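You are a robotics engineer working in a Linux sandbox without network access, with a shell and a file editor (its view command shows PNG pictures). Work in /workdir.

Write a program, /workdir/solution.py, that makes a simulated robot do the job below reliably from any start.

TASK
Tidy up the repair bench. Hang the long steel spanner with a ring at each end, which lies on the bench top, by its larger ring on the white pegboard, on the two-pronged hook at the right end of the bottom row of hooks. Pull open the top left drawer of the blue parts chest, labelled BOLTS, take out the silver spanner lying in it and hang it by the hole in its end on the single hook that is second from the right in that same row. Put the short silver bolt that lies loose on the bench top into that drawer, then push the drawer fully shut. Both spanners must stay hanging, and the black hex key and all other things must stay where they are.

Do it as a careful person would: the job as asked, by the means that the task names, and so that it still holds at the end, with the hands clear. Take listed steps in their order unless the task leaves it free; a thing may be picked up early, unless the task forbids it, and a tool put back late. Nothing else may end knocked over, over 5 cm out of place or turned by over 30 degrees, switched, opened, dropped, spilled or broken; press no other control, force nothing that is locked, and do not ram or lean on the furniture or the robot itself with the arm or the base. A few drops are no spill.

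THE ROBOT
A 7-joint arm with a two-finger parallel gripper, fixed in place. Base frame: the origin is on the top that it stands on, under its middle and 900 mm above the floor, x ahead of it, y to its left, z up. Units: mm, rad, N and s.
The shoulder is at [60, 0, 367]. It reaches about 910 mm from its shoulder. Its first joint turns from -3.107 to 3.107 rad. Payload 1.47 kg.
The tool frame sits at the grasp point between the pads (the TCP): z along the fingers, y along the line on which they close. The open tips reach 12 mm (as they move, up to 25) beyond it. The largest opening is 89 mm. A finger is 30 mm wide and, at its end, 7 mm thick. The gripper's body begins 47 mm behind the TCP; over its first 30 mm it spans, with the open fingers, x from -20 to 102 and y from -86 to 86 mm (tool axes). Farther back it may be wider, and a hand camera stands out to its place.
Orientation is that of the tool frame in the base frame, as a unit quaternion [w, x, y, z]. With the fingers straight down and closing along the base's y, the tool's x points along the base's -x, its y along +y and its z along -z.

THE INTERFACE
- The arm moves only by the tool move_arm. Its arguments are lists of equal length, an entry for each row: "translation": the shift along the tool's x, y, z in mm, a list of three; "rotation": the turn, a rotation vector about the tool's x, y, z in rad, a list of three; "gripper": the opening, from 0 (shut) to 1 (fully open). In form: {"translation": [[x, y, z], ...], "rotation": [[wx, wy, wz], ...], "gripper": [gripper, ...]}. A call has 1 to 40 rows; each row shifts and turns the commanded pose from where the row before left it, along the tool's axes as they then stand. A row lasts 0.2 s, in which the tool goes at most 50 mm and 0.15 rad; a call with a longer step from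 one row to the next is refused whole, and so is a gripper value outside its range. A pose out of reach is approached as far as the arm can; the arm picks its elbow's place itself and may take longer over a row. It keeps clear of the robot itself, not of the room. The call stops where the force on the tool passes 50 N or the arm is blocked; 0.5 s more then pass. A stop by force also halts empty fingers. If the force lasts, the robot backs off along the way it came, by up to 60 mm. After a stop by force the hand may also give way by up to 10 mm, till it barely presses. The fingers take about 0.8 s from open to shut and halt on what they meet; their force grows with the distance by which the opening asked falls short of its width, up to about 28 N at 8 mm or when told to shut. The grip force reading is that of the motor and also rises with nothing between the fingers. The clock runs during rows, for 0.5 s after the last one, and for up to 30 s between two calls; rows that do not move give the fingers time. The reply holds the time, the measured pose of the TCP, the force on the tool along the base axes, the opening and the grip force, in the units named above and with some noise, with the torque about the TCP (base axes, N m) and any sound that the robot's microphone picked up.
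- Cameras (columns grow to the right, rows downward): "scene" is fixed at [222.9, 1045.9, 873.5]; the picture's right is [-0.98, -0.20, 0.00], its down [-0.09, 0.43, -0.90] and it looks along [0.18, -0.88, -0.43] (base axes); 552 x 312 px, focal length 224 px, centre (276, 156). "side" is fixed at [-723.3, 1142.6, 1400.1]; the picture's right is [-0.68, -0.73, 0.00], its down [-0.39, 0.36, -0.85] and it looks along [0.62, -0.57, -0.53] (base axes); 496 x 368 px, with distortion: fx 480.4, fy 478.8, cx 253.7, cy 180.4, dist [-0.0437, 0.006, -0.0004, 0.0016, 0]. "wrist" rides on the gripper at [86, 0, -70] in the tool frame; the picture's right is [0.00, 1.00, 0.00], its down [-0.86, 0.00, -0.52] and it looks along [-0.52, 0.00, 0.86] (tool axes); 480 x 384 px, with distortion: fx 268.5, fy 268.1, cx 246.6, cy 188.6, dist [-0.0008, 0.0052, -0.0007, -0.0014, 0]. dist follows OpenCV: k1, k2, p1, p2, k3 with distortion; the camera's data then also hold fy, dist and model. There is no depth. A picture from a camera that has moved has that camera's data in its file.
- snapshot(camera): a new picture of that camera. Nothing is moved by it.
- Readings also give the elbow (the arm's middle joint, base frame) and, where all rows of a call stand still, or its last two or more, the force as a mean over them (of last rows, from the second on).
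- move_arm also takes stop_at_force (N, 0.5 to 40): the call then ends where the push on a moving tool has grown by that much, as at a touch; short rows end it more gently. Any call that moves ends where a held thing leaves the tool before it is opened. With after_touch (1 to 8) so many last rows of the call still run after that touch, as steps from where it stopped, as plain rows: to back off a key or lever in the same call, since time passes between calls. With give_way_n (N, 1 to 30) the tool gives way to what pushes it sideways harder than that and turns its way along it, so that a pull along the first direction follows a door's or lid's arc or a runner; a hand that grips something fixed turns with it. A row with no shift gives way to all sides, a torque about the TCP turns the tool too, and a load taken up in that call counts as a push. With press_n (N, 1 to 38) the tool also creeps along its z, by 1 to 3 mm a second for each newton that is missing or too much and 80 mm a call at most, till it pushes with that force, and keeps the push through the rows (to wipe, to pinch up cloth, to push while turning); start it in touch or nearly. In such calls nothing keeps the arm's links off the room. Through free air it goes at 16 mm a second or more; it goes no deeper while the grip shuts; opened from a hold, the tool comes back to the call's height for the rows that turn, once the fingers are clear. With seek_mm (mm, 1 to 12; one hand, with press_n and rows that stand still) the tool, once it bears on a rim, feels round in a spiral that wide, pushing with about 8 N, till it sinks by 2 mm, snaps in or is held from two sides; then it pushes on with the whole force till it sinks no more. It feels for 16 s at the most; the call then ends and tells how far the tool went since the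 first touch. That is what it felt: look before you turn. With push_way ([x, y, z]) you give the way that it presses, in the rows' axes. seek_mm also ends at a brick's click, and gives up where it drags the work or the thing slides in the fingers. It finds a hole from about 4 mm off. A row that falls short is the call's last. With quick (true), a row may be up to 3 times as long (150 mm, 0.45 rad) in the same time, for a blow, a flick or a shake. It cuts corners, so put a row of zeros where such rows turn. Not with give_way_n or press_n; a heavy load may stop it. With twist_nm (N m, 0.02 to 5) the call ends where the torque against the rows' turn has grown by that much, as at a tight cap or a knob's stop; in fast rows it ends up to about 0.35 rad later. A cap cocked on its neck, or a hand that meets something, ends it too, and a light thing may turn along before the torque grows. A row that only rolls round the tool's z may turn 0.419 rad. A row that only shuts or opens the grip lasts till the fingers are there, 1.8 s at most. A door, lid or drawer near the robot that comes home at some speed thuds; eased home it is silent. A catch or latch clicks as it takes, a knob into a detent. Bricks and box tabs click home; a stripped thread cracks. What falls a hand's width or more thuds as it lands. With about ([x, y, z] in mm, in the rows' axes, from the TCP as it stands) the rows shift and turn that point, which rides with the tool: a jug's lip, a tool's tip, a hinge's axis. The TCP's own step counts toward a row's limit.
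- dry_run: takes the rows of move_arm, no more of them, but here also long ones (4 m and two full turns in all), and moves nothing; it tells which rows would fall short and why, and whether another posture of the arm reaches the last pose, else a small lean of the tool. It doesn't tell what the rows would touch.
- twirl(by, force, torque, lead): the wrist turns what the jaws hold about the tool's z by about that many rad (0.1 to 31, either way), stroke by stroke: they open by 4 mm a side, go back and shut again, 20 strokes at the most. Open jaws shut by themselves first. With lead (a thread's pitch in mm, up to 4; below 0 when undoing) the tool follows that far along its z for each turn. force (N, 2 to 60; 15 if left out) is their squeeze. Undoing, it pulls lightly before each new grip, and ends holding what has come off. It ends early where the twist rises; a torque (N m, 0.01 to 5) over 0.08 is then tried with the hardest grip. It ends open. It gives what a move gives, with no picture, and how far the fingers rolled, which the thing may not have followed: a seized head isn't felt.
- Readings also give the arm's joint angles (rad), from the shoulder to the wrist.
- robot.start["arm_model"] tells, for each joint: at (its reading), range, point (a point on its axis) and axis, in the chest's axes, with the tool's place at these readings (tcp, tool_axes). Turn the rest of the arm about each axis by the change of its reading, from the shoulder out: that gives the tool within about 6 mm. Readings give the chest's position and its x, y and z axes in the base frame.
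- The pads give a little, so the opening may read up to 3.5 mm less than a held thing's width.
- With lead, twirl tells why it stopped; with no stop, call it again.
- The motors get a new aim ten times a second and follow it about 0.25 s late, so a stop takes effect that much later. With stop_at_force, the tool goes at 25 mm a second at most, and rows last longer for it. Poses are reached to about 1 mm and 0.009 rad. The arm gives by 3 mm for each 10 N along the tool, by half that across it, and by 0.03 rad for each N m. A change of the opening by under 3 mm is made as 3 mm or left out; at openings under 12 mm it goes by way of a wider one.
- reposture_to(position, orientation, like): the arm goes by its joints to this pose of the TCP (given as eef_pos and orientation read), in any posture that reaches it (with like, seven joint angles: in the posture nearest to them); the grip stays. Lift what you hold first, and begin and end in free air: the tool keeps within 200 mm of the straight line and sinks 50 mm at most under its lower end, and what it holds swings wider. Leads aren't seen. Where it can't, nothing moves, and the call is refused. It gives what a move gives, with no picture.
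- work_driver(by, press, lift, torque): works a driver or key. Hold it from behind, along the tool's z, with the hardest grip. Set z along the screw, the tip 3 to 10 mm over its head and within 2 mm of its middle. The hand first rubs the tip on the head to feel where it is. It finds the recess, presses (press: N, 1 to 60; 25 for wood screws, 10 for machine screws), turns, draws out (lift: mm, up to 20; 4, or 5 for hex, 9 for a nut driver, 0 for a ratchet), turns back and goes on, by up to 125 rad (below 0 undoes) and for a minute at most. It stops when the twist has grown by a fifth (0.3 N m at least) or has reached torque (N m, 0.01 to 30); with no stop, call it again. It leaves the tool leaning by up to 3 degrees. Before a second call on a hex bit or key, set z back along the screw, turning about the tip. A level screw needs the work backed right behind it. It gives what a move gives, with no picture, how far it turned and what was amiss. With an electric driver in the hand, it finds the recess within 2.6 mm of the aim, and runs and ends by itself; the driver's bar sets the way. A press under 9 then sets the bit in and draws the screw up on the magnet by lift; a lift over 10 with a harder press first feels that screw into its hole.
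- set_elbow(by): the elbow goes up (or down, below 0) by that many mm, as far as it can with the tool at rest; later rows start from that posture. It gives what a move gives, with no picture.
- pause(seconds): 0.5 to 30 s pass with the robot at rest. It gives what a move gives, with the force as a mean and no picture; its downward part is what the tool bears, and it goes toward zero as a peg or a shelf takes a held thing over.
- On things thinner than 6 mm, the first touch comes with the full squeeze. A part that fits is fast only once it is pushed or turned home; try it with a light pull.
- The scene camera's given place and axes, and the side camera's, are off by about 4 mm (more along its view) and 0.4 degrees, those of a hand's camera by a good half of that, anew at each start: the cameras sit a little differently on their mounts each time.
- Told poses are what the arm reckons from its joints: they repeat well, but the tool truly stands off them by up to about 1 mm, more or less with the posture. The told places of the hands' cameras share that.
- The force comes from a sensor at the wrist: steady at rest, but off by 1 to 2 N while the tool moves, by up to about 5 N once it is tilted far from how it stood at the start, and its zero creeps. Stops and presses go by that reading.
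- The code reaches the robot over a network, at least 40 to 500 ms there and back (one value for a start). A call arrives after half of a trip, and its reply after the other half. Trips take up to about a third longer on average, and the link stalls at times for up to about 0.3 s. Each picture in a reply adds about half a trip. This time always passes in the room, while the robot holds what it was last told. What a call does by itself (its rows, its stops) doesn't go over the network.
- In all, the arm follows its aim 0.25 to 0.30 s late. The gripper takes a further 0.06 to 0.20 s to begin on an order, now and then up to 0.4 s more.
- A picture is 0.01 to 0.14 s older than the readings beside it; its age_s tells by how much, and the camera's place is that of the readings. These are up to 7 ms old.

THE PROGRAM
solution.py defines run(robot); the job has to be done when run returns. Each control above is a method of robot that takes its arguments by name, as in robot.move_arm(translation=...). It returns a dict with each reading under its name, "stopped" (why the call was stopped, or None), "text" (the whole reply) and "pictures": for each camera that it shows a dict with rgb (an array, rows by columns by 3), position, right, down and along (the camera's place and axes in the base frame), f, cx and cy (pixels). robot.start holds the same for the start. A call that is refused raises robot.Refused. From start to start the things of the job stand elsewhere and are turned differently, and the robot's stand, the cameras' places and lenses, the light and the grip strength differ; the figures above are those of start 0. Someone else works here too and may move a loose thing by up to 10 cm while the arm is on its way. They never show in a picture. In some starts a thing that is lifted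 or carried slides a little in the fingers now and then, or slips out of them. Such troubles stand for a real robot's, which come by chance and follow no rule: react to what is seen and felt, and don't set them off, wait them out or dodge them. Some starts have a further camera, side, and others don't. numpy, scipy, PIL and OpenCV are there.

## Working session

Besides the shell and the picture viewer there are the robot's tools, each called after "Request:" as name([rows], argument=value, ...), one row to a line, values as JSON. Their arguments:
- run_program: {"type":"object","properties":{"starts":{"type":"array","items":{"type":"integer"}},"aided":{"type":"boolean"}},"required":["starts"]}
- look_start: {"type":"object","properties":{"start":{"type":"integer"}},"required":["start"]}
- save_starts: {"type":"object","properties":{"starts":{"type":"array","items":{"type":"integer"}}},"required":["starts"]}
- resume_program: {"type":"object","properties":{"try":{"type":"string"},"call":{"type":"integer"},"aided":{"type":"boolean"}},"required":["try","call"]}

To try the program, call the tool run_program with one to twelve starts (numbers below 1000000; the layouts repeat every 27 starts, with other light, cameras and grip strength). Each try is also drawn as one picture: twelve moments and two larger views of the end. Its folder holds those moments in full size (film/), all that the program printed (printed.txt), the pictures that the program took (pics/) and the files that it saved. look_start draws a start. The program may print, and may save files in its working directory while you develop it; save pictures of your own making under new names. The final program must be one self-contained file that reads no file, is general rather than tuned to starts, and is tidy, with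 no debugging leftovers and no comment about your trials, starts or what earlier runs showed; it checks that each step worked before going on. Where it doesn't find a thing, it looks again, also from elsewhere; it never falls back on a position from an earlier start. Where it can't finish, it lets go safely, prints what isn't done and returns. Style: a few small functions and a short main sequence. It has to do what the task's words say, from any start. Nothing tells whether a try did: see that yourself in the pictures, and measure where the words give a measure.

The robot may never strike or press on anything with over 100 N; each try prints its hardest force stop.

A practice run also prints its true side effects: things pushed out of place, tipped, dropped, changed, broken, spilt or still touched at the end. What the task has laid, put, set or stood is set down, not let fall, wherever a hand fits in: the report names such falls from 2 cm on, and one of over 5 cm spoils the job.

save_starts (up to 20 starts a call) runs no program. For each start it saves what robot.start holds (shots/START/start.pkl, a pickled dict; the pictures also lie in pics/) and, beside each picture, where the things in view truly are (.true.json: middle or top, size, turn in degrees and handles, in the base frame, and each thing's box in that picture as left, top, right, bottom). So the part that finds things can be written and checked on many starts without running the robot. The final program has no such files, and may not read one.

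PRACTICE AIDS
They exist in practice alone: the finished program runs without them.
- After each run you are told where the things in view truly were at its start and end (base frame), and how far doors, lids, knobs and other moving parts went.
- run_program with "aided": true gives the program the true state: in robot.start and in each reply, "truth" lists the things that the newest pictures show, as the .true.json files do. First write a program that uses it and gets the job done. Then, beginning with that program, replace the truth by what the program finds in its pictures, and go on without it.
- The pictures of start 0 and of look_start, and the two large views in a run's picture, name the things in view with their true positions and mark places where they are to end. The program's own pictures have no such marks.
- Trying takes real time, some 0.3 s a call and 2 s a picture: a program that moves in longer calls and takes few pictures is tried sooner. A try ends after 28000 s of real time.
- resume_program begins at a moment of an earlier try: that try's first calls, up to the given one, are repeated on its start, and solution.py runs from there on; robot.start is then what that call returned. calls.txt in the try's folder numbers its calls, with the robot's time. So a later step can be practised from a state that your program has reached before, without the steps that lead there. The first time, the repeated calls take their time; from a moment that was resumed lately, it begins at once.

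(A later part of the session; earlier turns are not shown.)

```bash
cd /workdir && ls && ls dev | head -100 && wc -l dev/p_*.py && cat dev/p_head.py dev/p_arm.py
```

```text
build.sh
dev
final.py
mont.py
pics
runs
shots
solution.py
start0
summ.py
v
bak013
bak016
cov2.sh
cover.py
crops.py
ed.py
ex1.py
ex2.py
ex3.py
ex4.py
ex5.py
ex_lib.py
ex_lib2.py
lg.py
mkres.sh
offl.py
p_arm.py
p_bot.py
p_find.py
p_grasp.py
p_head.py
p_task.py
p_things.py
p_vis.py
rep.py
rep2.py
sf.py
showfits.py
sim.py
simdbg.py
simdbg2.py
simdbg3.py
sims.sh
simsbg.sh
t_bolt.py
t_bolt2.py
t_cal.py
t_calls.py
t_col.py
t_com.py
t_dr.py
t_dr2.py
t_dr3.py
t_edge.py
t_edge2.py
t_flip.py
t_flip2.py
t_frame.py
t_frame2.py
t_frame3.py
t_g4.py
t_grasp.py
t_grasp2.py
t_grasp3.py
t_holds.py
t_hook.py
t_lean.py
t_nw.py
t_plan.py
t_plan2.py
t_rep.py
t_rep2.py
t_rep3.py
t_rep4.py
t_rep5.py
t_rep6.py
t_things.py
t_things2.py
t_wall.py
util.py
z_log.py
z_resume.py
  146 dev/p_arm.py
  138 dev/p_bot.py
   81 dev/p_find.py
  209 dev/p_grasp.py
  100 dev/p_head.py
  427 dev/p_task.py
  110 dev/p_things.py
   91 dev/p_vis.py
 1302 total
import collections
import contextlib
import functools
import itertools

import cv2
import numpy as np
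from scipy import ndimage
from scipy.spatial.transform import Rotation

# The furniture, in mm from the front left foot of the parts chest. Boxes are two opposite corners.
RIGHT, IN, UP = np.eye(3)
CHEST = (598, 180, 358)
BENCH = ((-730, -400), (625, 200))
BENCH_TOP = ((-730, -480, 0), (625, 200, 0))  # where things may lie, also standing out over the edge
CHEST_TOP = ((-85, -70, 358), (598, 195, 358))
ROOM = [((-765, -405, -100), (640, 210, 5)),        # bench
        ((-2, -30, 0), (600, 210, 362)),            # chest and its knobs
        ((-765, 70, 0), (-190, 210, 125)),          # cartons along the wall
        ((-765, 95, 500), (80, 210, 1000)),         # pegboard and what is on it
        ((-3000, 197, -900), (3000, 700, 3000)),    # back wall
        ((657, -3000, -900), (1100, 700, 3000))]    # side wall

# The BOLTS drawer: its knob when it is shut, and its shape when it is pulled out.
KNOB, KNOB_WIDTH, TRAVEL = np.array([104, -25, 298.0]), 17.6, 120
OPEN_DRAWER = ((8, -150, 270), (200, 0, 346))
DRAWER_FLOOR = ((12, -118, 278), (196, 37, 278))
DRAWER_MOUTH = np.array([104, -59, 278.0])
DRAWER_WALLS = [((0, -130, 270), (208, -118.5, 344.5)), ((0, 37, 270), (208, 60, 344.5)),
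                ((0, -130, 270), (12.5, 40, 344.5)), ((195.5, -130, 270), (208, 40, 344.5)),
                ((-2, -0.5, 353), (600, 180, 358)), ((-2, -0.5, 0), (6, 180, 358)), ((200, -0.5, 0), (600, 180, 358))]

# A hook: the middle between the bends of its prongs, how far they are to each side of it, and their length.
# A ring goes over the raised tip at one of the `tilts` to it, and is left `depth` mm behind the bend.
Hook = collections.namedtuple("Hook", "bend spread length tilts depth")
DOUBLE_HOOK = Hook(np.array([37, 111.3, 722.4]), 11, 82, (0.4, 0.58), 25)
SINGLE_HOOK = Hook(np.array([-217, 121.4, 721.8]), 0, 72, (0.12, 0.24, 0.36), 6.5)
TIP, PRONG, ROD = np.array([0, -7.6, 18]), np.array([0, 1, -0.052]), 2.2


class Failed(Exception):
    """A step did not work."""


# ---------------------------------------------------------------- geometry

def unit(v):
    v = np.asarray(v, float)
    return v / np.linalg.norm(v, axis=-1, keepdims=True)


def frame(position, z, x):
    """The pose at `position` with this z axis, and its x axis as near to `x` as it can be."""
    z = unit(z)
    x = unit(x - z * np.dot(x, z))
    pose = np.eye(4)
    pose[:3] = np.c_[x, np.cross(z, x), z, position]
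    return pose


def heading(yaw):
    return np.array([np.cos(yaw), np.sin(yaw), 0])


def yaw_of(pose):
    return np.arctan2(pose[1, 0], pose[0, 0])


def moved(pose, shift):
    pose = pose.copy()
    pose[:3, 3] += shift
    return pose


def place(pose, points):
    return np.asarray(points, float) @ pose[:3, :3].T + pose[:3, 3]


def apart(a, b):
    """How far two poses differ, in mm; a turn counts as it shows 100 mm from its axis."""
    return np.linalg.norm((a - b)[:3] * (100, 100, 100, 1), axis=0).max()


def between(a, b, step, turn):
    """Poses from a (left out) to b, no more than `step` mm and `turn` rad apart."""
    shift = b[:3, 3] - a[:3, 3]
    spin = Rotation.from_matrix(a[:3, :3].T @ b[:3, :3]).as_rotvec()
    count = int(max(np.linalg.norm(shift) / step, np.linalg.norm(spin) / turn)) + 1
    poses = [moved(a, shift * (k + 1) / count) for k in range(count)]
    for k, pose in enumerate(poses):
        pose[:3, :3] = a[:3, :3] @ Rotation.from_rotvec(spin * (k + 1) / count).as_matrix()
    return poses


def box_distance(points, boxes):
    """The signed distance of each point from the nearest box."""
    boxes = np.asarray(boxes)
    gap = np.maximum(boxes[:, 0] - points[..., None, :], points[..., None, :] - boxes[:, 1])
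    return (np.linalg.norm(np.maximum(gap, 0), axis=-1) + np.minimum(gap.max(-1), 0)).min(-1)


# ---------------------------------------------------------------- arm model and planning

STAND = [((-145, -140, 0), (145, 225, 102)), ((-150, 120, 0), (-80, 195, 890)), ((-110, 85, 785), (-5, 195, 895))]
HAND_BALLS = np.array([(0, 0, -250, 50), (0, 0, -190, 47), (0, 0, -135, 52), (0, 35, -85, 40), (0, -35, -85, 40),
                       (0, 50, -40, 30), (0, -50, -40, 30), (0, 35, 0, 25), (0, -35, 0, 25), (88, 0, -78, 28)], float)


def length(path):
    return np.linalg.norm(np.diff(path, axis=0), axis=1).sum()


class Arm:
    """Kinematics of the arm, for many postures at once, and its distance from what is around it."""

    def __init__(self, start):
        model, origin = start["arm_model"], np.array(start["chest position"])
        self.at, self.axes = np.array(model["at"]), unit(model["axis"])
        self.points = np.array(model["point"]) + origin
        self.low, self.high = np.array(model["range"]).T
        self.low[[3, 5]] = 0.65, 0.2  # the elbow and the wrist stay a little bent
        self.tool = frame(model["tcp"] + origin, model["tool_axes"][2], model["tool_axes"][0])
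        self.random = np.random.default_rng(0)

    def forward(self, q):
        """The tool poses, and the points and axes of the joints."""
        turn, shift = np.tile(np.eye(3), (len(q), 1, 1)), np.zeros((len(q), 3))
        points, axes = [], []
        for point, axis, angle in zip(self.points, self.axes, (q - self.at).T):
            points.append(turn @ point + shift)
            axes.append(turn @ axis)
            skew, angle = np.cross(np.eye(3), axis), angle[:, None, None]
            turn = turn @ (np.eye(3) + np.sin(angle) * skew + (1 - np.cos(angle)) * skew @ skew)
            shift = points[-1] - turn @ point
        tool = np.tile(np.eye(4), (len(q), 1, 1))
        tool[:, :3, :3], tool[:, :3, 3] = turn @ self.tool[:3, :3], turn @ self.tool[:3, 3] + shift
        return tool, np.stack(points, 1), np.stack(axes, 1)

    def inverse(self, pose, q, rounds):
        """Postures near q that reach the pose, and which of them do."""
        for _ in range(rounds):
            tool, points, axes = self.forward(q)
            spin = Rotation.from_matrix(pose[:3, :3] @ tool[:, :3, :3].transpose(0, 2, 1)).as_rotvec()
            error = np.c_[(pose[:3, 3] - tool[:, :3, 3]) / 300, spin]
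            jac = np.concatenate([np.cross(axes, tool[:, None, :3, 3] - points) / 300, axes], 2)
            step = (jac @ np.linalg.solve(jac.transpose(0, 2, 1) @ jac + 1e-3 * np.eye(6), error[..., None]))[..., 0]
            q = np.clip(q + step / np.maximum(1, np.abs(step).max(1, keepdims=True) / 0.4), self.low + 0.03, self.high - 0.03)
        return q, np.abs(error).max(1) < 0.003

    def balls(self, q, hand):
        """Centres and radii of balls that cover the column (4), upper arm (5), forearm (6) and hand."""
        tool, p, a = self.forward(q)
        p, a = p.transpose(1, 0, 2), a.transpose(1, 0, 2)
        links = [(p[0] - UP * depth, 58) for depth in (0, 80, 160, 230)]
        links += [(p[1] + 70 * a[1] + 35 * a[2], 72), (p[1] + 30 * a[1] + 130 * a[2], 60), (p[1] + 205 * a[2], 55),
                  (p[3] + 5 * a[3], 60), (p[3] - 75 * a[3], 62), (p[4] - 265 * a[4] - 65 * a[3], 62),
                  (p[4] - 230 * a[4], 58), (p[4] - 160 * a[4], 52), (p[4] - 80 * a[4] - 35 * a[5], 52),
                  (p[4] - 50 * a[5], 48), (p[4] + 15 * a[5], 52)]
        in_hand = hand[:, :3] @ tool[:, :3, :3].transpose(0, 2, 1) + tool[:, None, :3, 3]
        centres = np.concatenate([np.stack([centre for centre, _ in links], 1), in_hand], 1)
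        return centres, np.r_[[radius for _, radius in links], hand[:, 3]]

    def clearance(self, q, room, hand):
        """How far (mm) each posture keeps from the room, the stand and the arm itself, and a load from the bench's edge."""
        centres, radii = self.balls(q, hand)
        to_room, boxes = room
        gaps = [box_distance(place(to_room, centres[:, 7:]), boxes) - radii[7:],
                box_distance(centres[:, 5:], STAND) - radii[5:] + 15,
                place(to_room, centres[:, 15 + len(HAND_BALLS):])[..., 1] - BENCH[0][1]]
        for near, far in ((slice(0, 7), slice(12, None)), (slice(7, 11), slice(17, None))):
            distances = np.linalg.norm(centres[:, near, None] - centres[:, None, far], axis=-1)
            gaps.append((distances - radii[near, None] - radii[far]).min(1) + 15)
        return np.concatenate(gaps, 1).min(1)

    def elbow_height(self, q):
        """How far the elbow is over the tool, or over a good height. Under that, joint moves stray from what is asked."""
        tool, points, _ = self.forward(q)
        return points[:, 3, 2] - np.minimum(tool[:, 2, 3], 570)

    def safety(self, q, room, hand):
        """Two margins for each posture, both good from 35 on."""
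        return np.c_[self.clearance(q, room, hand), 35 + self.elbow_height(q)]

    def prospect(self, q, poses, room):
        """For each posture, the least clearance on its way through the poses; zero where it does not get through."""
        score, alive = np.full(len(q), 70.0), np.arange(len(q))
        for pose in [poses[0]] + [p for a, b in zip(poses, poses[1:]) for p in between(a, b, 25, 0.15)]:
            if len(q):
                q, good = self.inverse(pose, q, 4)
                spare = np.minimum(q - self.low, self.high - q).min(1)
                score[alive] = np.minimum.reduce([score[alive], self.clearance(q, room, HAND_BALLS[:3]), 200 * spare]) * good
                q, alive = q[score[alive] > 0], alive[score[alive] > 0]
        return score

    def postures(self, poses, now, room, hand):
        """The best postures, with their scores, for the first pose from which the arm can go on through the others."""
        seeds = self.random.uniform(self.low, self.high, (300, 7))
        seeds[:60] = now + self.random.normal(0, 0.5, (60, 7))
        seeds[0] = now
        q, good = self.inverse(poses[0], seeds, 50)
        safety = self.safety(q, room, hand).min(1) * good
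        q, safety = q[safety > 10], safety[safety > 10]
        score = np.minimum(safety, self.prospect(q, poses, room))
        merit = score - 8 * np.linalg.norm(q - now, axis=1)
        return [(merit[k], q[k]) for k in np.argsort(-merit) if score[k] > 10][:3]

    def route(self, start, goal, room, hand, margin):
        """Postures from start to goal between which the joints can move straight and keep the margin, or None."""
        ends = np.array([start, goal])
        at_ends = self.safety(ends, room, hand)

        def free(a, b):
            q = np.linspace(a, b, int(np.abs(b - a).max() / 0.05) + 2)
            from_ends = np.abs(q[:, None] - ends).max(2, keepdims=True)
            return (self.safety(q, room, hand) > np.minimum(margin, (at_ends - 3 + 25 * from_ends).min(1))).all()

        def shortened(path):
            rest, path = np.concatenate([np.linspace(a, b, 6)[1:] for a, b in zip(path, path[1:])]), path[:1]
            while len(rest):
                far = next((k for k in range(len(rest) - 1, 0, -1) if free(path[-1], rest[k])), 0)
                path, rest = path + [rest[far]], rest[far + 1:]
            return path

        if free(start, goal):
            return [start, goal]
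        trees, found = ([[start]], [[goal]]), []
        for attempt in range(400):
            tree, other = trees[attempt % 2], trees[1 - attempt % 2]
            aim = start + self.random.random() * (goal - start) + self.random.normal(0, 0.3 + attempt / 200, 7)
            aim = np.clip(aim, self.low + 0.15, self.high - 0.15)
            branch, link = (min(t, key=lambda path: np.linalg.norm(path[-1] - aim)) for t in (tree, other))
            if free(branch[-1], aim):
                tree.append(branch + [aim])
                if free(aim, link[-1]):
                    found.append((tree[-1] + link[::-1])[::1 - 2 * (attempt % 2)])
            if len(found) > 3:
                break
        return shortened(shortened(min(found, key=length)[::-1])[::-1]) if found else None

    def stages(self, a, b):
        """Postures from a (left out) to b, between which the tool goes nearly straight."""
        first, middle, last = self.forward(np.array([a, (a + b) / 2, b]))[0][:, :3, 3]
        bulge, sag = np.linalg.norm(middle - (first + last) / 2), min(first[2], last[2]) - middle[2]
        if np.abs(b - a).max() < 1 and bulge < 90 and sag < 25:
            return [b]
        return self.stages(a, (a + b) / 2) + self.stages((a + b) / 2, b)
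```

```bash
cd /workdir && cat dev/p_vis.py dev/p_find.py
```

```text
# ---------------------------------------------------------------- pictures

class View:
    """A picture, and where the points of one frame (`origin`, a pose in the base frame) fall in it."""

    def __init__(self, picture, origin):
        left, _, right = np.linalg.svd([picture["right"], picture["down"], picture["along"]])
        self.axes = left @ right @ origin[:3, :3]
        self.eye = place(np.linalg.inv(origin), picture["position"])
        self.focal = np.array([picture["f"], picture.get("fy", picture["f"])])
        self.centre = np.array([picture["cx"], picture["cy"]]) - 0.5
        self.dist = picture.get("dist", np.zeros(5))
        self.rgb = np.asarray(picture["rgb"], np.float32)
        self.fields = {}

    def project(self, points):
        x, y, depth = np.moveaxis(((points - self.eye) @ self.axes.T).astype(np.float32), -1, 0)
        x, y = (np.clip(v / np.maximum(depth, 1), -2, 2) for v in (x, y))
        k1, k2, p1, p2, k3 = map(float, self.dist)
        r = x * x + y * y
        gain = 1 + r * (k1 + r * (k2 + r * k3)) + 2 * (p1 * y + p2 * x)
        return (np.stack([x * gain + p2 * r, y * gain + p1 * r], -1) * self.focal + self.centre).astype(np.float32)

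    def sample(self, image, points):
        """The image's values at points (rows, columns, 3); zero outside the picture."""
        return cv2.remap(image, self.project(points), None, cv2.INTER_LINEAR)

    def fit(self, pieces, blur):
        """How well each outline (outlines, pieces, 2 ends, 3) lies on edges: a value for each piece, 1 at best."""
        if blur not in self.fields:
            self.fields[blur] = edge_field(self.rgb, blur)
        ends = self.project(pieces)
        field = cv2.remap(self.fields[blur], (ends[:, :, 0] + ends[:, :, 1]) / 2, None, cv2.INTER_LINEAR)
        return (field * doubled(ends[:, :, 1] - ends[:, :, 0])).sum(-1)


def doubled(way):
    """The direction of a line as (cos, sin) of twice its angle, the same for both of its senses."""
    x, y = way[..., 0], way[..., 1]
    return np.stack([x * x - y * y, 2 * x * y], -1) / (x * x + y * y + 1e-9)[..., None]


def edge_field(rgb, blur):
    """The doubled direction of the edges, weighted by a strength that levels off."""
    level = cv2.GaussianBlur(np.sqrt(rgb + 4), (0, 0), 0.7)
    dx, dy = cv2.Sobel(level, -1, 1, 0) / 8, cv2.Sobel(level, -1, 0, 1) / 8
    power = (dx * dx + dy * dy).mean(-1)
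    field = np.dstack([(dy * dy - dx * dx).mean(-1), -2 * (dx * dy).mean(-1)]) / ((power + 0.012) ** 0.78)[..., None]
    return cv2.GaussianBlur(field, (0, 0), blur) if blur else field


def polyline(corners, step):
    """A line through the corners, cut into short pieces."""
    corners = np.asarray(corners, float)
    runs = [np.linspace(a, b, int(np.linalg.norm(b - a) / step) + 2) for a, b in zip(corners, corners[1:])]
    return np.concatenate([np.stack([run[:-1], run[1:]], 1) for run in runs])


def circle(x, radius, z, first=0, last=360):
    angles = np.radians(np.linspace(first, last, int(np.radians(last - first) * radius / 1.3) + 2))
    return np.c_[x + radius * np.cos(angles), radius * np.sin(angles), np.full(len(angles), z)]


def posed(pose, changes):
    """The pose after each change: a shift and a rotation vector, in the pose's own axes."""
    poses = np.tile(np.eye(4), (len(changes), 1, 1))
    poses[:, :3, :3], poses[:, :3, 3] = Rotation.from_rotvec(changes[:, 3:]).as_matrix(), changes[:, :3]
    return pose @ poses


def refine(views, outline, pose, spread, trials=1500):
    """The pose, within about `spread` (3 shifts, 3 turns) of the given one, where the outline best meets the edges."""
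    random, outlines = np.random.default_rng(0), [outline(view, pose) for view in views]

    def score(changes, blur):
        poses = posed(pose, changes).astype(np.float32)
        return np.concatenate([view.fit((pieces.reshape(-1, 3).astype(np.float32) @ poses[:, :3, :3].transpose(0, 2, 1)
                                         + poses[:, None, :3, 3]).reshape(len(poses), -1, 2, 3), blur)
                               for view, pieces in zip(views, outlines)], 1).mean(1)

    spread = np.asarray(spread, float)
    best = random.uniform(-1, 1, (trials, 6)) * spread
    for blur in (3, 2, 2, 1, 1, 1, 0, 0, 0, 0):
        elite = best[np.argsort(-score(best, blur))[:20]]
        steps = elite[random.integers(20, size=400)] - elite[random.integers(20, size=400)]
        steps = steps * random.random((400, 1)) + random.normal(0, 0.005 + 0.015 * blur, (400, 6)) * spread
        best = np.clip(np.r_[np.zeros((1, 6)), elite, elite[random.integers(20, size=400)] + steps], -1.3 * spread, 1.3 * spread)
    scores = score(best, 0)
    return posed(pose, best[[scores.argmax()]])[0], scores.max()


def flat_map(view, image, height, xs, ys):
    """The image as it lies on the level plane at that height, over a grid."""
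    return view.sample(image, np.dstack([*np.meshgrid(xs, ys), np.full((len(ys), len(xs)), height)]))


def warmth(view):
    """High on wood, near zero on grey and below zero on blue."""
    red, _, blue = cv2.split(cv2.GaussianBlur(view.rgb, (0, 0), 0.8))
    return (red - blue) / (red + blue + 15)


def bare(view):
    """Near one where the picture shows anything but wood."""
    return np.clip((0.34 - warmth(view)) * 7, 0, 1)


def locate_bench(pictures):
    """The rough pose of the chest's front left foot, from where its blue top and the wooden bench top show."""
    cell, grid = 15, np.arange(-1500, 1501, 15.0)
    views = [View(picture, np.eye(4)) for picture in pictures]
    blue = sum(flat_map(v, np.clip((-warmth(v) - 0.1) * 12, -0.5, 1), CHEST[2], grid, grid) for v in views)
    wood = sum(flat_map(v, np.clip((warmth(v) - 0.3) * 12, -0.5, 1), 0, grid, grid) for v in views)
    x, y = np.meshgrid(*[np.arange(-66, 67) * cell] * 2)
    best = (-np.inf, None)
    for yaw in np.radians(np.arange(0, 360, 3)):
        right, back = x * np.cos(yaw) + y * np.sin(yaw), y * np.cos(yaw) - x * np.sin(yaw)
        score = 0
        for image, low, high, rim in ((blue, (0, 0), CHEST[:2], 45), (wood, BENCH[0], BENCH[1], 90)):
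            outside = np.maximum.reduce([low[0] - right, right - high[0], low[1] - back, back - high[1]])
            inner, outer = outside < 0, (outside >= 0) & (outside < rim)
            template = inner / inner.sum() - 0.5 * outer / outer.sum()
            score = score + cv2.filter2D(image, -1, template.astype(np.float32), borderType=cv2.BORDER_CONSTANT)
        score[np.hypot(*np.meshgrid(grid, grid)) > 1000] = -np.inf
        row, column = np.unravel_index(score.argmax(), score.shape)
        if score[row, column] > best[0]:
            best = score[row, column], frame((grid[column], grid[row], 0), UP, np.array([np.cos(yaw), np.sin(yaw), 0]))
    return best[1]


def finger_outline(opening):
    y = opening / 2
    one = np.r_[polyline([(15.7, y + 7.2, -3), (15.7, y + 7.2, 9)], 0.9), polyline([(15.7, y + 6, 10), (15.7, y + 2, 10)], 0.3),
                polyline([(12, y, 10.6), (-12, y, 10.6)], 1.8), polyline([(-14.1, y, 9), (-14.1, y, -22)], 2.3)]
    return np.r_[one, one * [1, -1, 1]]


def chest_outline(view, pose):
    """The edges of the chest that the camera can see, and those of the bench top."""
    eye, size = place(np.linalg.inv(pose), view.eye), np.array(CHEST)
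    corners = [np.array(c) for c in itertools.product((0, 1), repeat=3)]
    lines = [polyline([a * size, b * size], 12) for a, b in itertools.combinations(corners, 2) if np.abs(a - b).sum() == 1
             and ((a == b) & np.where(a == 1, eye > size, eye < 0)).any()]
    (left, front), (right, back) = BENCH
    return np.concatenate(lines + [polyline([(0, back, 0), (left, back, 0), (left, front, 0), (right, front, 0), (right, 0, 0)], 30)])


def rod_outline(view, pose, rods, radius):
    """The two sides of each straight rod, as the camera sees them."""
    eye, sides = place(np.linalg.inv(pose), view.eye), []
    for a, b, step in rods:
        aside = radius * unit(np.cross(np.subtract(b, a), a - eye))
        sides += [polyline([a + sign * aside, b + sign * aside], step) for sign in (1, -1)]
    return np.concatenate(sides)


def hook_outline(view, pose, hook):
    bends = np.outer(np.unique((-hook.spread, hook.spread)), RIGHT)
    return rod_outline(view, pose, [rod for b in bends for rod in ((b + TIP, b, 1.5), (b, b + hook.length * PRONG, 4))], ROD)


def drawer_outline(view, pose):
    """The label and the knob of the top left drawer."""
    label = polyline([(59.3, -2, 317), (148.7, -2, 317), (148.7, -2, 339), (59.3, -2, 339), (59.3, -2, 317)], 4)
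    return np.r_[label, polyline(circle(0, 8.8, 0)[:, [0, 2, 1]] + KNOB, 4), rod_outline(view, pose, [(KNOB, KNOB + 20 * IN, 2)], 8.8)]


def corner_outline(view, pose):
    """The chest's top left corner, with the drawer under the top left one."""
    edges = [polyline([(-1, 0, 150), (-1, 0, 358), (250, 0, 358)], 5), polyline([(10, 0, 353.5), (250, 0, 353.5)], 5)]
    return np.concatenate(edges + [drawer_outline(view, pose) - 90 * UP])
```

```bash
cd /workdir && cat dev/p_things.py dev/p_grasp.py
```

```text
# ---------------------------------------------------------------- loose things

def mirrored(*parts):
    """The closed loop that has these points on one side of the x axis."""
    side = np.concatenate(parts)
    return np.r_[side, side[::-1] * [1, -1, 1], side[:1]]


def in_drawer(pose):
    return DRAWER_MOUTH[2] < pose[2, 3] < CHEST[2]


class Thing:
    """A long flat thing that lies along -x from the middle of its ring (or head), `rest` mm above what bears it.

    Its `holds` tell where it can be taken: how far along it, the hand's turn (or half a turn more), its width and a merit.
    Its `rim`, if it has one, is a line that it covers only when it lies the right way round.
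    """

    def __init__(self, name, rest, holds, loops, rim=None):
        self.name, self.rest, self.holds, self.loops, self.rim = name, rest, holds, loops, rim
        self.width = holds[0][2]
        self.pieces = np.concatenate([polyline(loop, 2.5) for loop in loops])
        self.middle = RIGHT * (loops[0][:, 0].min() + loops[0][:, 0].max()) / 2
        self.reach, self.hole = np.ptp(loops[0][:, 0]) / 2, max(loop[0, 0] for loop in loops[1:] or loops)

    def under(self, pose, along):
        """The point of the ground under the thing, so far along it."""
        return place(pose, (-along, 0, -self.rest))

    def lying(self, point, yaw):
        """Its pose with its middle over that point of the ground."""
        return frame(point + self.rest * UP - self.middle[0] * heading(yaw), UP, heading(yaw))

    def outline(self, view, pose):
        """The pieces of the outline that the chest's top does not hide."""
        points = place(pose, self.pieces[:, 0])
        depth = (points + (view.eye - points) * (CHEST[2] - points[:, 2:]) / (view.eye[2] - points[:, 2:]))[:, 1]
        return self.pieces[depth < -2] if in_drawer(pose) and (depth < -2).mean() > 0.3 else self.pieces

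    def template(self, yaw, cell):
        """What the edges' directions and the share of bare metal are around the thing's middle."""
        half, turn = int(self.reach / cell) + 6, Rotation.from_rotvec(yaw * UP).as_matrix()[:2] / cell
        image = np.zeros((2 * half + 1, 2 * half + 1, 3), np.float32)
        ends = (self.pieces - self.middle) @ turn.T + half
        column, row = np.int32(np.round(ends.mean(1))).T
        np.add.at(image[..., :2], (row, column), doubled(ends[:, 1] - ends[:, 0]) / len(ends))
        loops = [np.int32(16 * ((loop - self.middle) @ turn.T + half)) for loop in self.loops]
        inside = cv2.fillPoly(np.zeros(image.shape[:2], np.uint8), loops, 1, shift=4)
        around = cv2.dilate(inside, np.ones((7, 7), np.uint8)) - inside
        image[..., 2] = inside / inside.sum() - around / around.sum()
        return image


RING_SPANNER = Thing("ring spanner", 3, [(80 + shift, 0, 12, -abs(shift) / 8) for shift in range(-42, 43, 14)], [
    mirrored(circle(0, 18, 0, 0, 160), [(-17, 5.8, 2), (-144, 5.8, 2)], circle(-160, 17, 0, 22, 180)),
    circle(0, 12, 0), circle(-160, 11, 0)], rim=mirrored(circle(0, 17.5, 0, 40, 140)))
SILVER_SPANNER = Thing("silver spanner", 5, [(76 + shift, 0, 13, -abs(shift) / 8) for shift in range(-36, 37, 6)], [
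    mirrored(circle(0, 10.6, 4, 0, 135), [(-10, 7.3, 2), (-20, 6.3, 2), (-40, 5.8, 2), (-70, 6.2, 2), (-100, 6.8, 2),
                                          (-120, 7.5, 2), (-133, 9, 2)], circle(-149, 14.8, 2, 42, 140)),
    circle(0, 7, 4)])
BOLT = Thing("bolt", 9, [(23, 0, 9, 0), (15, np.pi / 2, 37, -10)], [
    mirrored([(3.2, 8.4, 3), (-3.2, 8.4, 3), (-3.2, 4.1, 0), (-33.5, 4.1, -4)])], rim=mirrored(circle(0, 6.5, 3, 70, 110)))


def clutter(view, thing, pose):
    """A function that tells for which share of some points the view shows neither bare wood nor the thing."""
    outline = [np.int32(view.project(place(pose, thing.loops[0])))]
    wood = cv2.polylines(cv2.fillPoly(1 - bare(view), outline, 1), outline, True, 1, 5)
    return lambda ground, xs, ys: 1 - view.sample(wood, place(ground, np.dstack(np.meshgrid(xs, ys, [0])))).mean()


def candidates(view, thing, surface, count):
    """The poses on a level surface (two opposite corners) that look most like the thing, with their scores."""
    cell, (low, high) = 2.0, np.array(surface, float)
    xs, ys = (np.arange(low[k] - 10, high[k] + 10, cell) for k in (0, 1))
    level = low[2] + thing.rest
    rgb = flat_map(view, view.rgb, level, xs, ys)
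    seen = cv2.erode(flat_map(view, np.ones_like(view.rgb[..., 0]), level, xs, ys), np.ones((5, 5), np.uint8))
    metal = flat_map(view, bare(view), level, xs, ys)
    image = np.dstack([edge_field(rgb, 0.8) * seen[..., None], np.where(seen > 0.9, metal, 0.5)])
    best, yaws = np.full(seen.shape, -1.0), np.zeros(seen.shape)
    for yaw in np.linspace(0, 2 * np.pi, int(1.5 * thing.reach), endpoint=False):
        template = thing.template(yaw, cell)
        score = sum(cv2.filter2D(image[..., k], -1, template[..., k], borderType=cv2.BORDER_REPLICATE) for k in range(3))
        margin = thing.reach * np.abs([np.cos(yaw), np.sin(yaw)]) - 4
        score[:, (xs < low[0] + margin[0]) | (xs > high[0] - margin[0])] = -1
        score[(ys < low[1] + margin[1]) | (ys > high[1] - margin[1])] = -1
        yaws[score > best], best = yaw, np.maximum(best, score)
    rows, columns = np.nonzero(best == ndimage.maximum_filter(best, 15))
    found = []
    for k in np.argsort(-best[rows, columns])[:count]:
        row, column = rows[k], columns[k]
        found.append((thing.lying(np.array([xs[column], ys[row], low[2]]), yaws[row, column]), best[row, column]))
    return found


def fit_thing(view, thing, pose, near):
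    """The pose, within about `near` mm of the given one, where the thing fits the picture best, and its score."""
    return refine([view], thing.outline, pose, (near, near, 0, 0, 0, min(0.3, 1.5 * near / thing.reach)), 600)


def either_way(view, thing, pose, near):
    """The fits of the thing both ways round, the likelier first."""
    fits = [fit_thing(view, thing, start, near) for start in (pose, pose @ frame(2 * thing.middle, UP, -RIGHT))]
    if thing.rim is None:
        return sorted(fits, key=lambda fit: -fit[1])
    colour = np.abs(warmth(view)) - 0.25
    return sorted(fits, key=lambda fit: view.sample(colour, place(fit[0], [thing.rim])).mean() - 0.2 * fit[1])


# ---------------------------------------------------------------- grasps

# A way to straddle a thing, close on its `width` and go `onward`. A stroke closes only that far, on its way to an `end`.
Grip = collections.namedtuple("Grip", "merit tool opening width end onward", defaults=(None, None, ()))

# A thing that is out of reach is dragged toward an open place. The hand's roll and lean for that, in degrees.
OPEN_BENCH, OPEN_CHEST_TOP = np.array([-30, -220, 0]), np.array([110, 60, CHEST[2]])
DRAG_SLANTS = (0, 20), (0, 35), (90, 35), (-90, 35), (180, 35), (180, 50)
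COMPASS = np.array([heading(yaw) for yaw in np.radians(range(0, 360, 45))])

# A spanner that lies flat can only be nipped with the finger tips. To be held firmly, it is laid with its ring so far
# out over an edge, and taken again so far from its ring.
OVERHANG, DEEP_HOLD = 61, 38

# A point on an edge, the way out over it, the height at which a spanner is brought there, and the hand's way to free air.
Edge = collections.namedtuple("Edge", "point outward height away")
CHEST_EDGE = Edge((0, 25, CHEST[2]), -RIGHT, 10, (-130, -100, 60))
BENCH_EDGES = [Edge((x, BENCH[0][1] - 4, 0), -IN, height, (0, 140, 60)) for x in range(-210, 211, 15) for height in (35, 140)]


def tip_depth(opening):
    """How far the finger tips reach beyond the TCP: they swing out as they close."""
    return np.sqrt(55 ** 2 - (opening / 2 - 9) ** 2) - 30


@functools.cache
def hand_points(opening):
    """Points along the outer edges of the fingers, their links, the gripper's body and the camera."""
    y, tip, swing = opening / 2, tip_depth(opening), np.arcsin((opening / 2 - 9) / 55) + 0.463
    knuckle = 35 + 55.5 * np.sin(swing), 55.5 * np.cos(swing) - 91
    lines = [[(15, y, tip), (15, y + 7, tip), (15, y + 7, tip - 36), (15, y, tip - 60)],
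             [(7, y + 14, tip - 10), (7, y + 16, tip - 41), (7, y + 34, tip - 59), (7, *knuckle), (7, 50, knuckle[1] - 24)]]
    lines += [np.multiply(line, (-1, 1, 1)) for line in lines]
    lines += [[(-20, 0, -47), (-20, 43, -47), (-14, 50, -50), (20, 50, -50), (27, 43, -47), (27, 0, -47)],
              [(-20, 45, -47), (-27, 45, -110)], [(27, 45, -47), (32, 45, -110)], [(-30, 20, -83), (-56, 20, -83), (-56, 20, -120)],
              [(40, 6, -120), (74, 14, -78), (97, 14, -63), (110, 14, -84)]]
    side = np.concatenate([polyline(line, 6)[:, 0] for line in lines] + [[line[-1] for line in lines]])
    return np.r_[side, side * [1, -1, 1]]


def pinch(point, yaw, lean, opening):
    """The tool pose that has the finger tips just over the ground on both sides of a point on it.

    The tool's x points to `yaw`, and the hand leans by `lean` toward its camera.
    """
    way, slope = heading(yaw), np.tan(abs(lean))
    tool = frame(point + UP, -UP * np.cos(lean) - way * np.sin(lean), way)
    corner = np.copysign(15, lean), 0, tip_depth(opening)
    ahead = np.copysign(min(30, 5 / (slope + 1e-9)) - 5 * slope, lean) / 2
    return moved(tool, way * ahead - tool[:3, :3] @ corner)


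def backed(tool, distance):
    return moved(tool, -distance * tool[:3, 2])


def gaps(poses, points, boxes):
    """For each pose, how far the points that ride with it keep from the boxes."""
    poses = np.float32(poses)
    return box_distance(np.float32(points) @ poses[:, :3, :3].transpose(0, 2, 1) + poses[:, None, :3, 3], np.float32(boxes)).min(1)


def path_gap(poses, points, boxes):
    return gaps([p for a, b in zip(poses, poses[1:]) for p in between(a, b, 7, 0.07)], points, boxes).min()


def roomy(grips, boxes, least, count):
    """The best of the grips that leave the hand room to come in along its axis."""
    kept = []
    for grip in sorted(grips, key=lambda grip: -grip.merit):
        if len(kept) >= count and grip.merit + 10 < kept[count - 1].merit:
            break
        if gaps([grip.tool], hand_points(grip.opening), boxes)[0] > least:
            gap = path_gap([backed(grip.tool, 100), grip.tool], hand_points(grip.opening), boxes)
            if gap > least:
                kept = sorted(kept + [grip._replace(merit=grip.merit + min(gap, 10))], key=lambda grip: -grip.merit)
    return kept[:count]


def pinches(thing, pose, spares, leans):
    return [Grip(merit + 0.2 * spare - 20 * abs(lean),
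                 pinch(thing.under(pose, along), yaw_of(pose) + turn + flip, lean, width + spare), width + spare, width)
            for (along, turn, width, merit), flip, spare, lean in itertools.product(thing.holds, (0, np.pi), spares, np.radians(leans))]


def drags(thing, pose, shift):
    """Strokes that press on a thing with the lowest edge of the shut finger tips, and draw it along."""
    options = []
    for along, way, (roll, lean) in itertools.product((0, -0.4, 0.4), COMPASS, np.radians(DRAG_SLANTS)):
        top = place(pose, thing.middle + (along * thing.reach, 0, 2))
        tool = frame(top, -UP * np.cos(lean) - way * np.sin(lean), way) @ frame((0, 0, 0), UP, heading(roll))
        tool = moved(tool, -tool[:3, :3] @ (heading(-roll) * (15, 7, 0) + tip_depth(0) * UP))
        options.append(Grip(5 * way @ unit(shift) - 15 * abs(along) - 5 * lean - 80, tool, 0, 0, moved(tool, shift)))
    return options


def way_into_open(thing, pose, cluttered, boxes):
    """The shift that brings a thing nearer to the open middle of the top it lies on, and not onto anything else."""
    ground = frame(thing.under(pose, -thing.middle[0]), UP, pose[:3, 0])
    goal = (OPEN_CHEST_TOP if pose[2, 3] > CHEST[2] else OPEN_BENCH) - ground[:3, 3]

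    def cost(shift):
        path = [moved(pose, shift / 4), moved(pose, shift)]
        crossed = sum(cluttered(moved(ground, shift * share), np.arange(-1, 1, 0.03) * thing.reach, np.arange(-20, 21, 3))
                      for share in (0.4, 0.7, 1, 1.2))
        return np.linalg.norm(goal - shift) + 300 * crossed + 5 * max(0, 10 - path_gap(path, thing.loops[0], boxes))

    return min(70 * COMPASS, key=cost)


def open_grips(thing, pose, cluttered, origin, boxes):
    """Grips on a thing that lies in the open and, for want of those, drags; all clear of what stands and lies beside it."""
    def clear(grips):
        for grip in grips:
            ground = place(grip.tool, (0, 0, tip_depth(grip.opening))) * (1, 1, 0) + thing.under(pose, 0) * UP
            beside = cluttered(frame(ground, UP, grip.tool[:3, 0]), np.arange(-18, 19, 2),
                               np.outer((1, -1), np.arange(-6, 12) + grip.opening / 2))
            gap = path_gap(origin @ [backed(grip.tool, 100), grip.tool], hand_points(grip.opening), STAND)
            if gap > 2:
                yield grip._replace(merit=grip.merit - 200 * beside - max(0, 25 - gap) / 2)

    grips = [grip for lean in range(-36, 37, 12) for grip in roomy(clear(pinches(thing, pose, (20, 10), [lean])), boxes, 3, 6)]
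    return grips + roomy(clear(drags(thing, pose, way_into_open(thing, pose, cluttered, boxes))), boxes, 3, 40)


def twists(thing, pose):
    """Strokes that straddle a spanner slantwise and close part way, which turns it onto the drawer's diagonal."""
    yaw, options = yaw_of(pose), []
    for opening, lean in itertools.product((40, 52, 64, 76, 88), np.radians(range(-40, 41, 4))):
        slope, angles = np.tan(abs(lean)) + 1e-9, np.radians(np.arange(75))
        skew = angles[opening * np.cos(angles) - min(30, 8 / slope + 8 * slope) * np.sin(angles) > thing.width + 9].max()
        for turn, flip, offset in itertools.product((skew, -skew), (0, np.pi), (14, 20, 26)):
            ring, way = heading(yaw + turn), yaw + turn + flip
            spare = np.arcsin(abs(ring[1])) - 0.82
            narrow = round((thing.width + 30 * np.sin(spare)) / np.cos(spare) + 3.5)
            offset = -offset * np.sign(ring[1])
            if spare > 0 and narrow < opening:
                first = pinch(thing.under(pose, -thing.middle[0] - offset), way, lean, opening)
                last = pinch(DRAWER_MOUTH + (offset * ring[0], 4, 0), way, 0, narrow)
                merit = -6 * abs(lean) - 0.2 * abs(abs(offset) - 20)
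                options.append(Grip(merit - 30, first, opening, narrow, last))
    return options


def drawer_grips(thing, pose):
    """Grips on a spanner in the drawer and, for want of those, strokes that move it to a better place."""
    strokes, depth = twists(thing, pose), place(pose, thing.middle)[1] - DRAWER_MOUTH[1]
    if depth > 10:
        strokes += drags(thing, pose, -depth * IN)
    return (roomy(pinches(thing, pose, [13], range(-24, 25, 4)), DRAWER_WALLS, 4.5, 16)
            + (roomy(strokes, DRAWER_WALLS, 4.5, 6) or roomy(strokes, DRAWER_WALLS, 2, 6)))


def sweep(first, stroke):
    """The poses of a stroke, which keep the finger tips level while the fingers close. Shut ones press down."""
    poses = between(first, stroke.end, apart(first, stroke.end) / 24, 0.03)
    tips = [place(pose, hand_points(round(opening)))[:, 2].min()
            for pose, opening in zip([first] + poses, np.linspace(stroke.opening, stroke.width, len(poses) + 1))]
    return [moved(pose, UP * (tips[0] - tip + (0.5 if stroke.width else -4))) for pose, tip in zip(poses, tips[1:])]


def way_out_of_drawer(thing, held, tool):
    """Tool poses that lift the held thing and turn it across the drawer, under the opening."""
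    yaw = yaw_of(tool @ held)
    across = np.pi * np.round(yaw / np.pi)
    body, paths = place(held, thing.loops[0]), []
    for slant, lift, share in itertools.product((0.2, 0.35), (8, 20, 32), (0, 0.15, 0.35)):
        way = heading(across + np.clip(yaw - across, -slant, slant))
        last = frame(DRAWER_MOUTH + 50 * UP - thing.middle[0] * way, UP, way) @ np.linalg.inv(held)
        paths.append([tool, moved(tool, lift * UP + share * (last - tool)[:3, 3] * [1, 1, 0]), last, moved(last, 45 * UP)])
    return max(paths, key=lambda path: min(path_gap(path, hand_points(thing.width), DRAWER_WALLS) - 3,
                                           path_gap(path, body, DRAWER_WALLS)))[:-1]


def hovering(thing, pose, edge):
    """Poses that take a spanner low over a top till it is just over the edge. It is turned where it cannot fall off."""
    last = frame(edge.point + OVERHANG * edge.outward + (thing.rest + 7) * UP, UP, edge.outward)
    inside = moved(last, -85 * edge.outward)
    turned = moved(inside, (edge.height - 7) * UP)
    lifted = moved(pose, UP * (turned - pose)[2, 3])
    return [lifted, moved(lifted, place(turned, thing.middle) - place(lifted, thing.middle)), turned, inside, last]


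def free_edge(thing, pose, cluttered, origin):
    """The place on the bench's edge to which a spanner is best brought."""
    def cost(edge):
        path, body = hovering(thing, pose, edge), thing.loops[0]
        gap = min(path_gap(path, body, ROOM[1:3]), path_gap(origin @ path, body, STAND))
        beside = cluttered(moved(np.eye(4), edge.point), np.arange(-36, 37, 3), np.arange(15, 220, 3))
        return abs(edge.point[0] - OPEN_BENCH[0]) + edge.height + 4000 * beside + 20 * max(0, 25 - gap)

    return min(BENCH_EDGES, key=cost)


def way_to_edge(thing, held, tool, edge):
    """The tool poses that take the held spanner to the edge, and then two that take the hand to free air."""
    path = way_out_of_drawer(thing, held, tool) if in_drawer(tool @ held) else [tool]
    path = path[1:] + list(hovering(thing, path[-1] @ held, edge) @ np.linalg.inv(held))
    return path + [backed(path[-1], 35), moved(backed(path[-1], 35), edge.away)]


def deep_grip(pose, edge, lean):
    """Tool poses that bring the middle of the pads from free air to the end of a spanner that stands out over the edge."""
    way = pose[:3, 0]
    tool = backed(frame(place(pose, (-DEEP_HOLD, 0, 0)), -UP * np.cos(lean) - way * np.sin(lean), way), 7)
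    above = moved(backed(tool, 35), 20 * UP - 15 * edge.outward)
    return [moved(above, edge.away), above, backed(tool, 35), tool]
```

```bash
cd /workdir && cat dev/p_bot.py
```

```text
# ---------------------------------------------------------------- the robot

class Bot:
    """The robot, moved in the frame of the chest, with what it knows of the drawer and of the thing in its hand."""

    def __init__(self, robot):
        self.robot, self.arm, self.origin = robot, Arm(robot.start), np.eye(4)
        self.drawer, self.way_out = 0, []
        self.thing = self.taken = self.held = None  # what the hand holds, and its pose in the hand at first and now
        self.read(robot.start)
        self.asked, fingers = self.opening, finger_outline(self.opening)
        view = View(robot.start["pictures"]["wrist"], self.tool)
        self.lens = -refine([view], lambda *_: fingers, np.eye(4), (8, 6, 8, 0, 0, 0.01))[0][:3, 3]

    @property
    def pose(self):
        return np.linalg.inv(self.origin) @ self.tool

    @property
    def boxes(self):
        return ROOM + [OPEN_DRAWER] * bool(self.drawer > 10)

    def read(self, reply):
        """Take in a reply, and tell whether its call ran to the end."""
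        self.tool = np.eye(4)
        self.tool[:3] = np.c_[Rotation.from_quat(np.roll(reply["orientation"], -1)).as_matrix(), reply["eef_pos"]]
        self.joints, self.opening = np.array(reply["joint angles"]), reply["opening"]
        if self.thing and self.opening < 4:
            lost, self.thing = self.thing, None
            raise Failed(f"the {lost.name} slipped out of the fingers")
        return not reply.get("stopped")

    def picture(self):
        """A picture of the hand's camera, whose place is corrected by where the fingers show in it."""
        picture = dict(self.robot.snapshot(camera="wrist")["pictures"]["wrist"])
        picture["position"] = picture["position"] + self.tool[:3, :3] @ self.lens
        return picture

    def view(self):
        return View(self.picture(), self.origin)

    def grip(self, opening):
        self.asked = opening
        self.read(self.robot.move_arm(translation=[[0, 0, 0]], rotation=[[0, 0, 0]], gripper=[min(opening / 89, 1)]))

    def release(self, opening):
        self.thing = None
        self.grip(opening)

    def move(self, *poses, step=45, force=None, opening=None):
        """Go through the poses in rows of `step` mm, but only up to a touch of `force`. Tell whether none came."""
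        path = [self.pose]
        for pose in poses:
            path += between(path[-1], pose, step, min(0.14, step / 50))
        rows = [np.linalg.inv(a) @ b for a, b in zip(path, path[1:] + path[-1:])]
        openings = np.interp(np.arange(len(rows)), (-1, len(rows) - 2), (self.asked, opening or self.asked))
        self.asked = openings[-1]
        for k in range(0, len(rows), 40):
            part = np.array(rows[k:k + 40])
            if not self.read(self.robot.move_arm(
                    translation=part[:, :3, 3].tolist(), rotation=Rotation.from_matrix(part[:, :3, :3]).as_rotvec().tolist(),
                    gripper=np.minimum(openings[k:k + 40] / 89, 1).tolist(), **({"stop_at_force": force} if force else {}))):
                return False
        return True

    def go(self, *poses, **how):
        """A move that has to arrive."""
        if not self.move(*poses, **how) or apart(self.pose, poses[-1]) > 6:
            raise Failed("the hand did not get where it should")

    def touch(self, pose, way, force):
        """Feel along `way` for something that is expected at the pose, and tell how far beyond it that was."""
        if self.move(moved(pose, -7 * way), step=15, force=8) and self.move(moved(pose, 9 * way), step=1, force=force):
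            raise Failed("the hand felt nothing where it should")
        return (self.pose - pose)[:3, 3] @ way

    def back_out(self, gently=True):
        """Return to free air, from wherever on the way out the hand is."""
        if self.way_out:
            nearest = np.argmin([apart(pose, self.pose) for pose in self.way_out])
            self.go(*self.way_out[nearest:], step=25, force=15 if gently else None)
        self.way_out = []

    def travel(self, options, merits=0, boxes=None):
        """Go to the first pose of one option, in a posture that reaches its other poses too, and return its number.

        `boxes` are what the arm has to keep clear of at those poses, if that is not all that stands there now.
        """
        self.back_out()
        room, hand, merits = (np.linalg.inv(self.origin), self.boxes), HAND_BALLS, np.zeros(len(options)) + merits
        ahead, options = (room[0], boxes or self.boxes), [self.origin @ np.array(poses) for poses in options]
        if self.thing:
            along = np.outer(np.linspace(0, 2, 5), self.thing.middle)
            hand = np.r_[hand, np.c_[place(self.held, along), np.full(5, 22)]]
        for margin in (35, 30, 24, 16):
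            goals = ((score + merit, number, posture) for number, (poses, merit) in enumerate(zip(options, merits))
                     for score, posture in self.arm.postures(poses, self.joints, ahead, hand))
            goals = sorted(itertools.islice(goals, 30), key=lambda goal: -goal[0])
            if not goals:
                break
            best = (-np.inf, None, None)
            for score, number, posture in goals[:8]:
                path = score > best[0] and self.arm.route(self.joints, posture, room, hand, margin)
                if path:
                    detour = length(path) - length([path[0], path[-1]])
                    best = max(best, (score - 12 * detour, number, path), key=lambda choice: choice[0])
            _, number, path = best
            if path and self.follow(path, options[number][0]) and self.arm.prospect(self.joints[None], options[number], ahead) > 5:
                return number
            if path:
                merits[number] -= 20
        raise Failed("the arm found no way")

    def follow(self, path, last):
        """Take the joints along a path that ends at the tool pose `last`; tell whether they kept to it.

        Plain rows do that where the elbow follows by itself; elsewhere the arm is told its posture.
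        """
        stages = [q for a, b in zip(path, path[1:]) for q in self.arm.stages(a, b)]
        for posture in stages:
            tools, by_itself = self.arm.forward(np.linspace(self.joints, posture, 6)[1:])[0], self.joints[None]
            if posture is stages[-1]:
                tools[-1] = last
            for tool in tools:
                by_itself = self.arm.inverse(tool, by_itself, 5)[0]
            free = None
            if np.abs(by_itself - posture).max() > 0.06 and self.arm.elbow_height(posture[None]) > -30:
                turn = np.roll(Rotation.from_matrix(tools[-1, :3, :3]).as_quat(), 1)
                with contextlib.suppress(self.robot.Refused):
                    free = self.read(self.robot.reposture_to(position=tools[-1, :3, 3].tolist(),
                                                             orientation=turn.tolist(), like=posture.tolist()))
            if free is None:
                free = self.move(*np.linalg.inv(self.origin) @ tools, step=35)
            if not free or apart(self.tool, tools[-1]) > 8 or np.abs(self.joints - posture).max() > 0.3:
                return False
        return True
```

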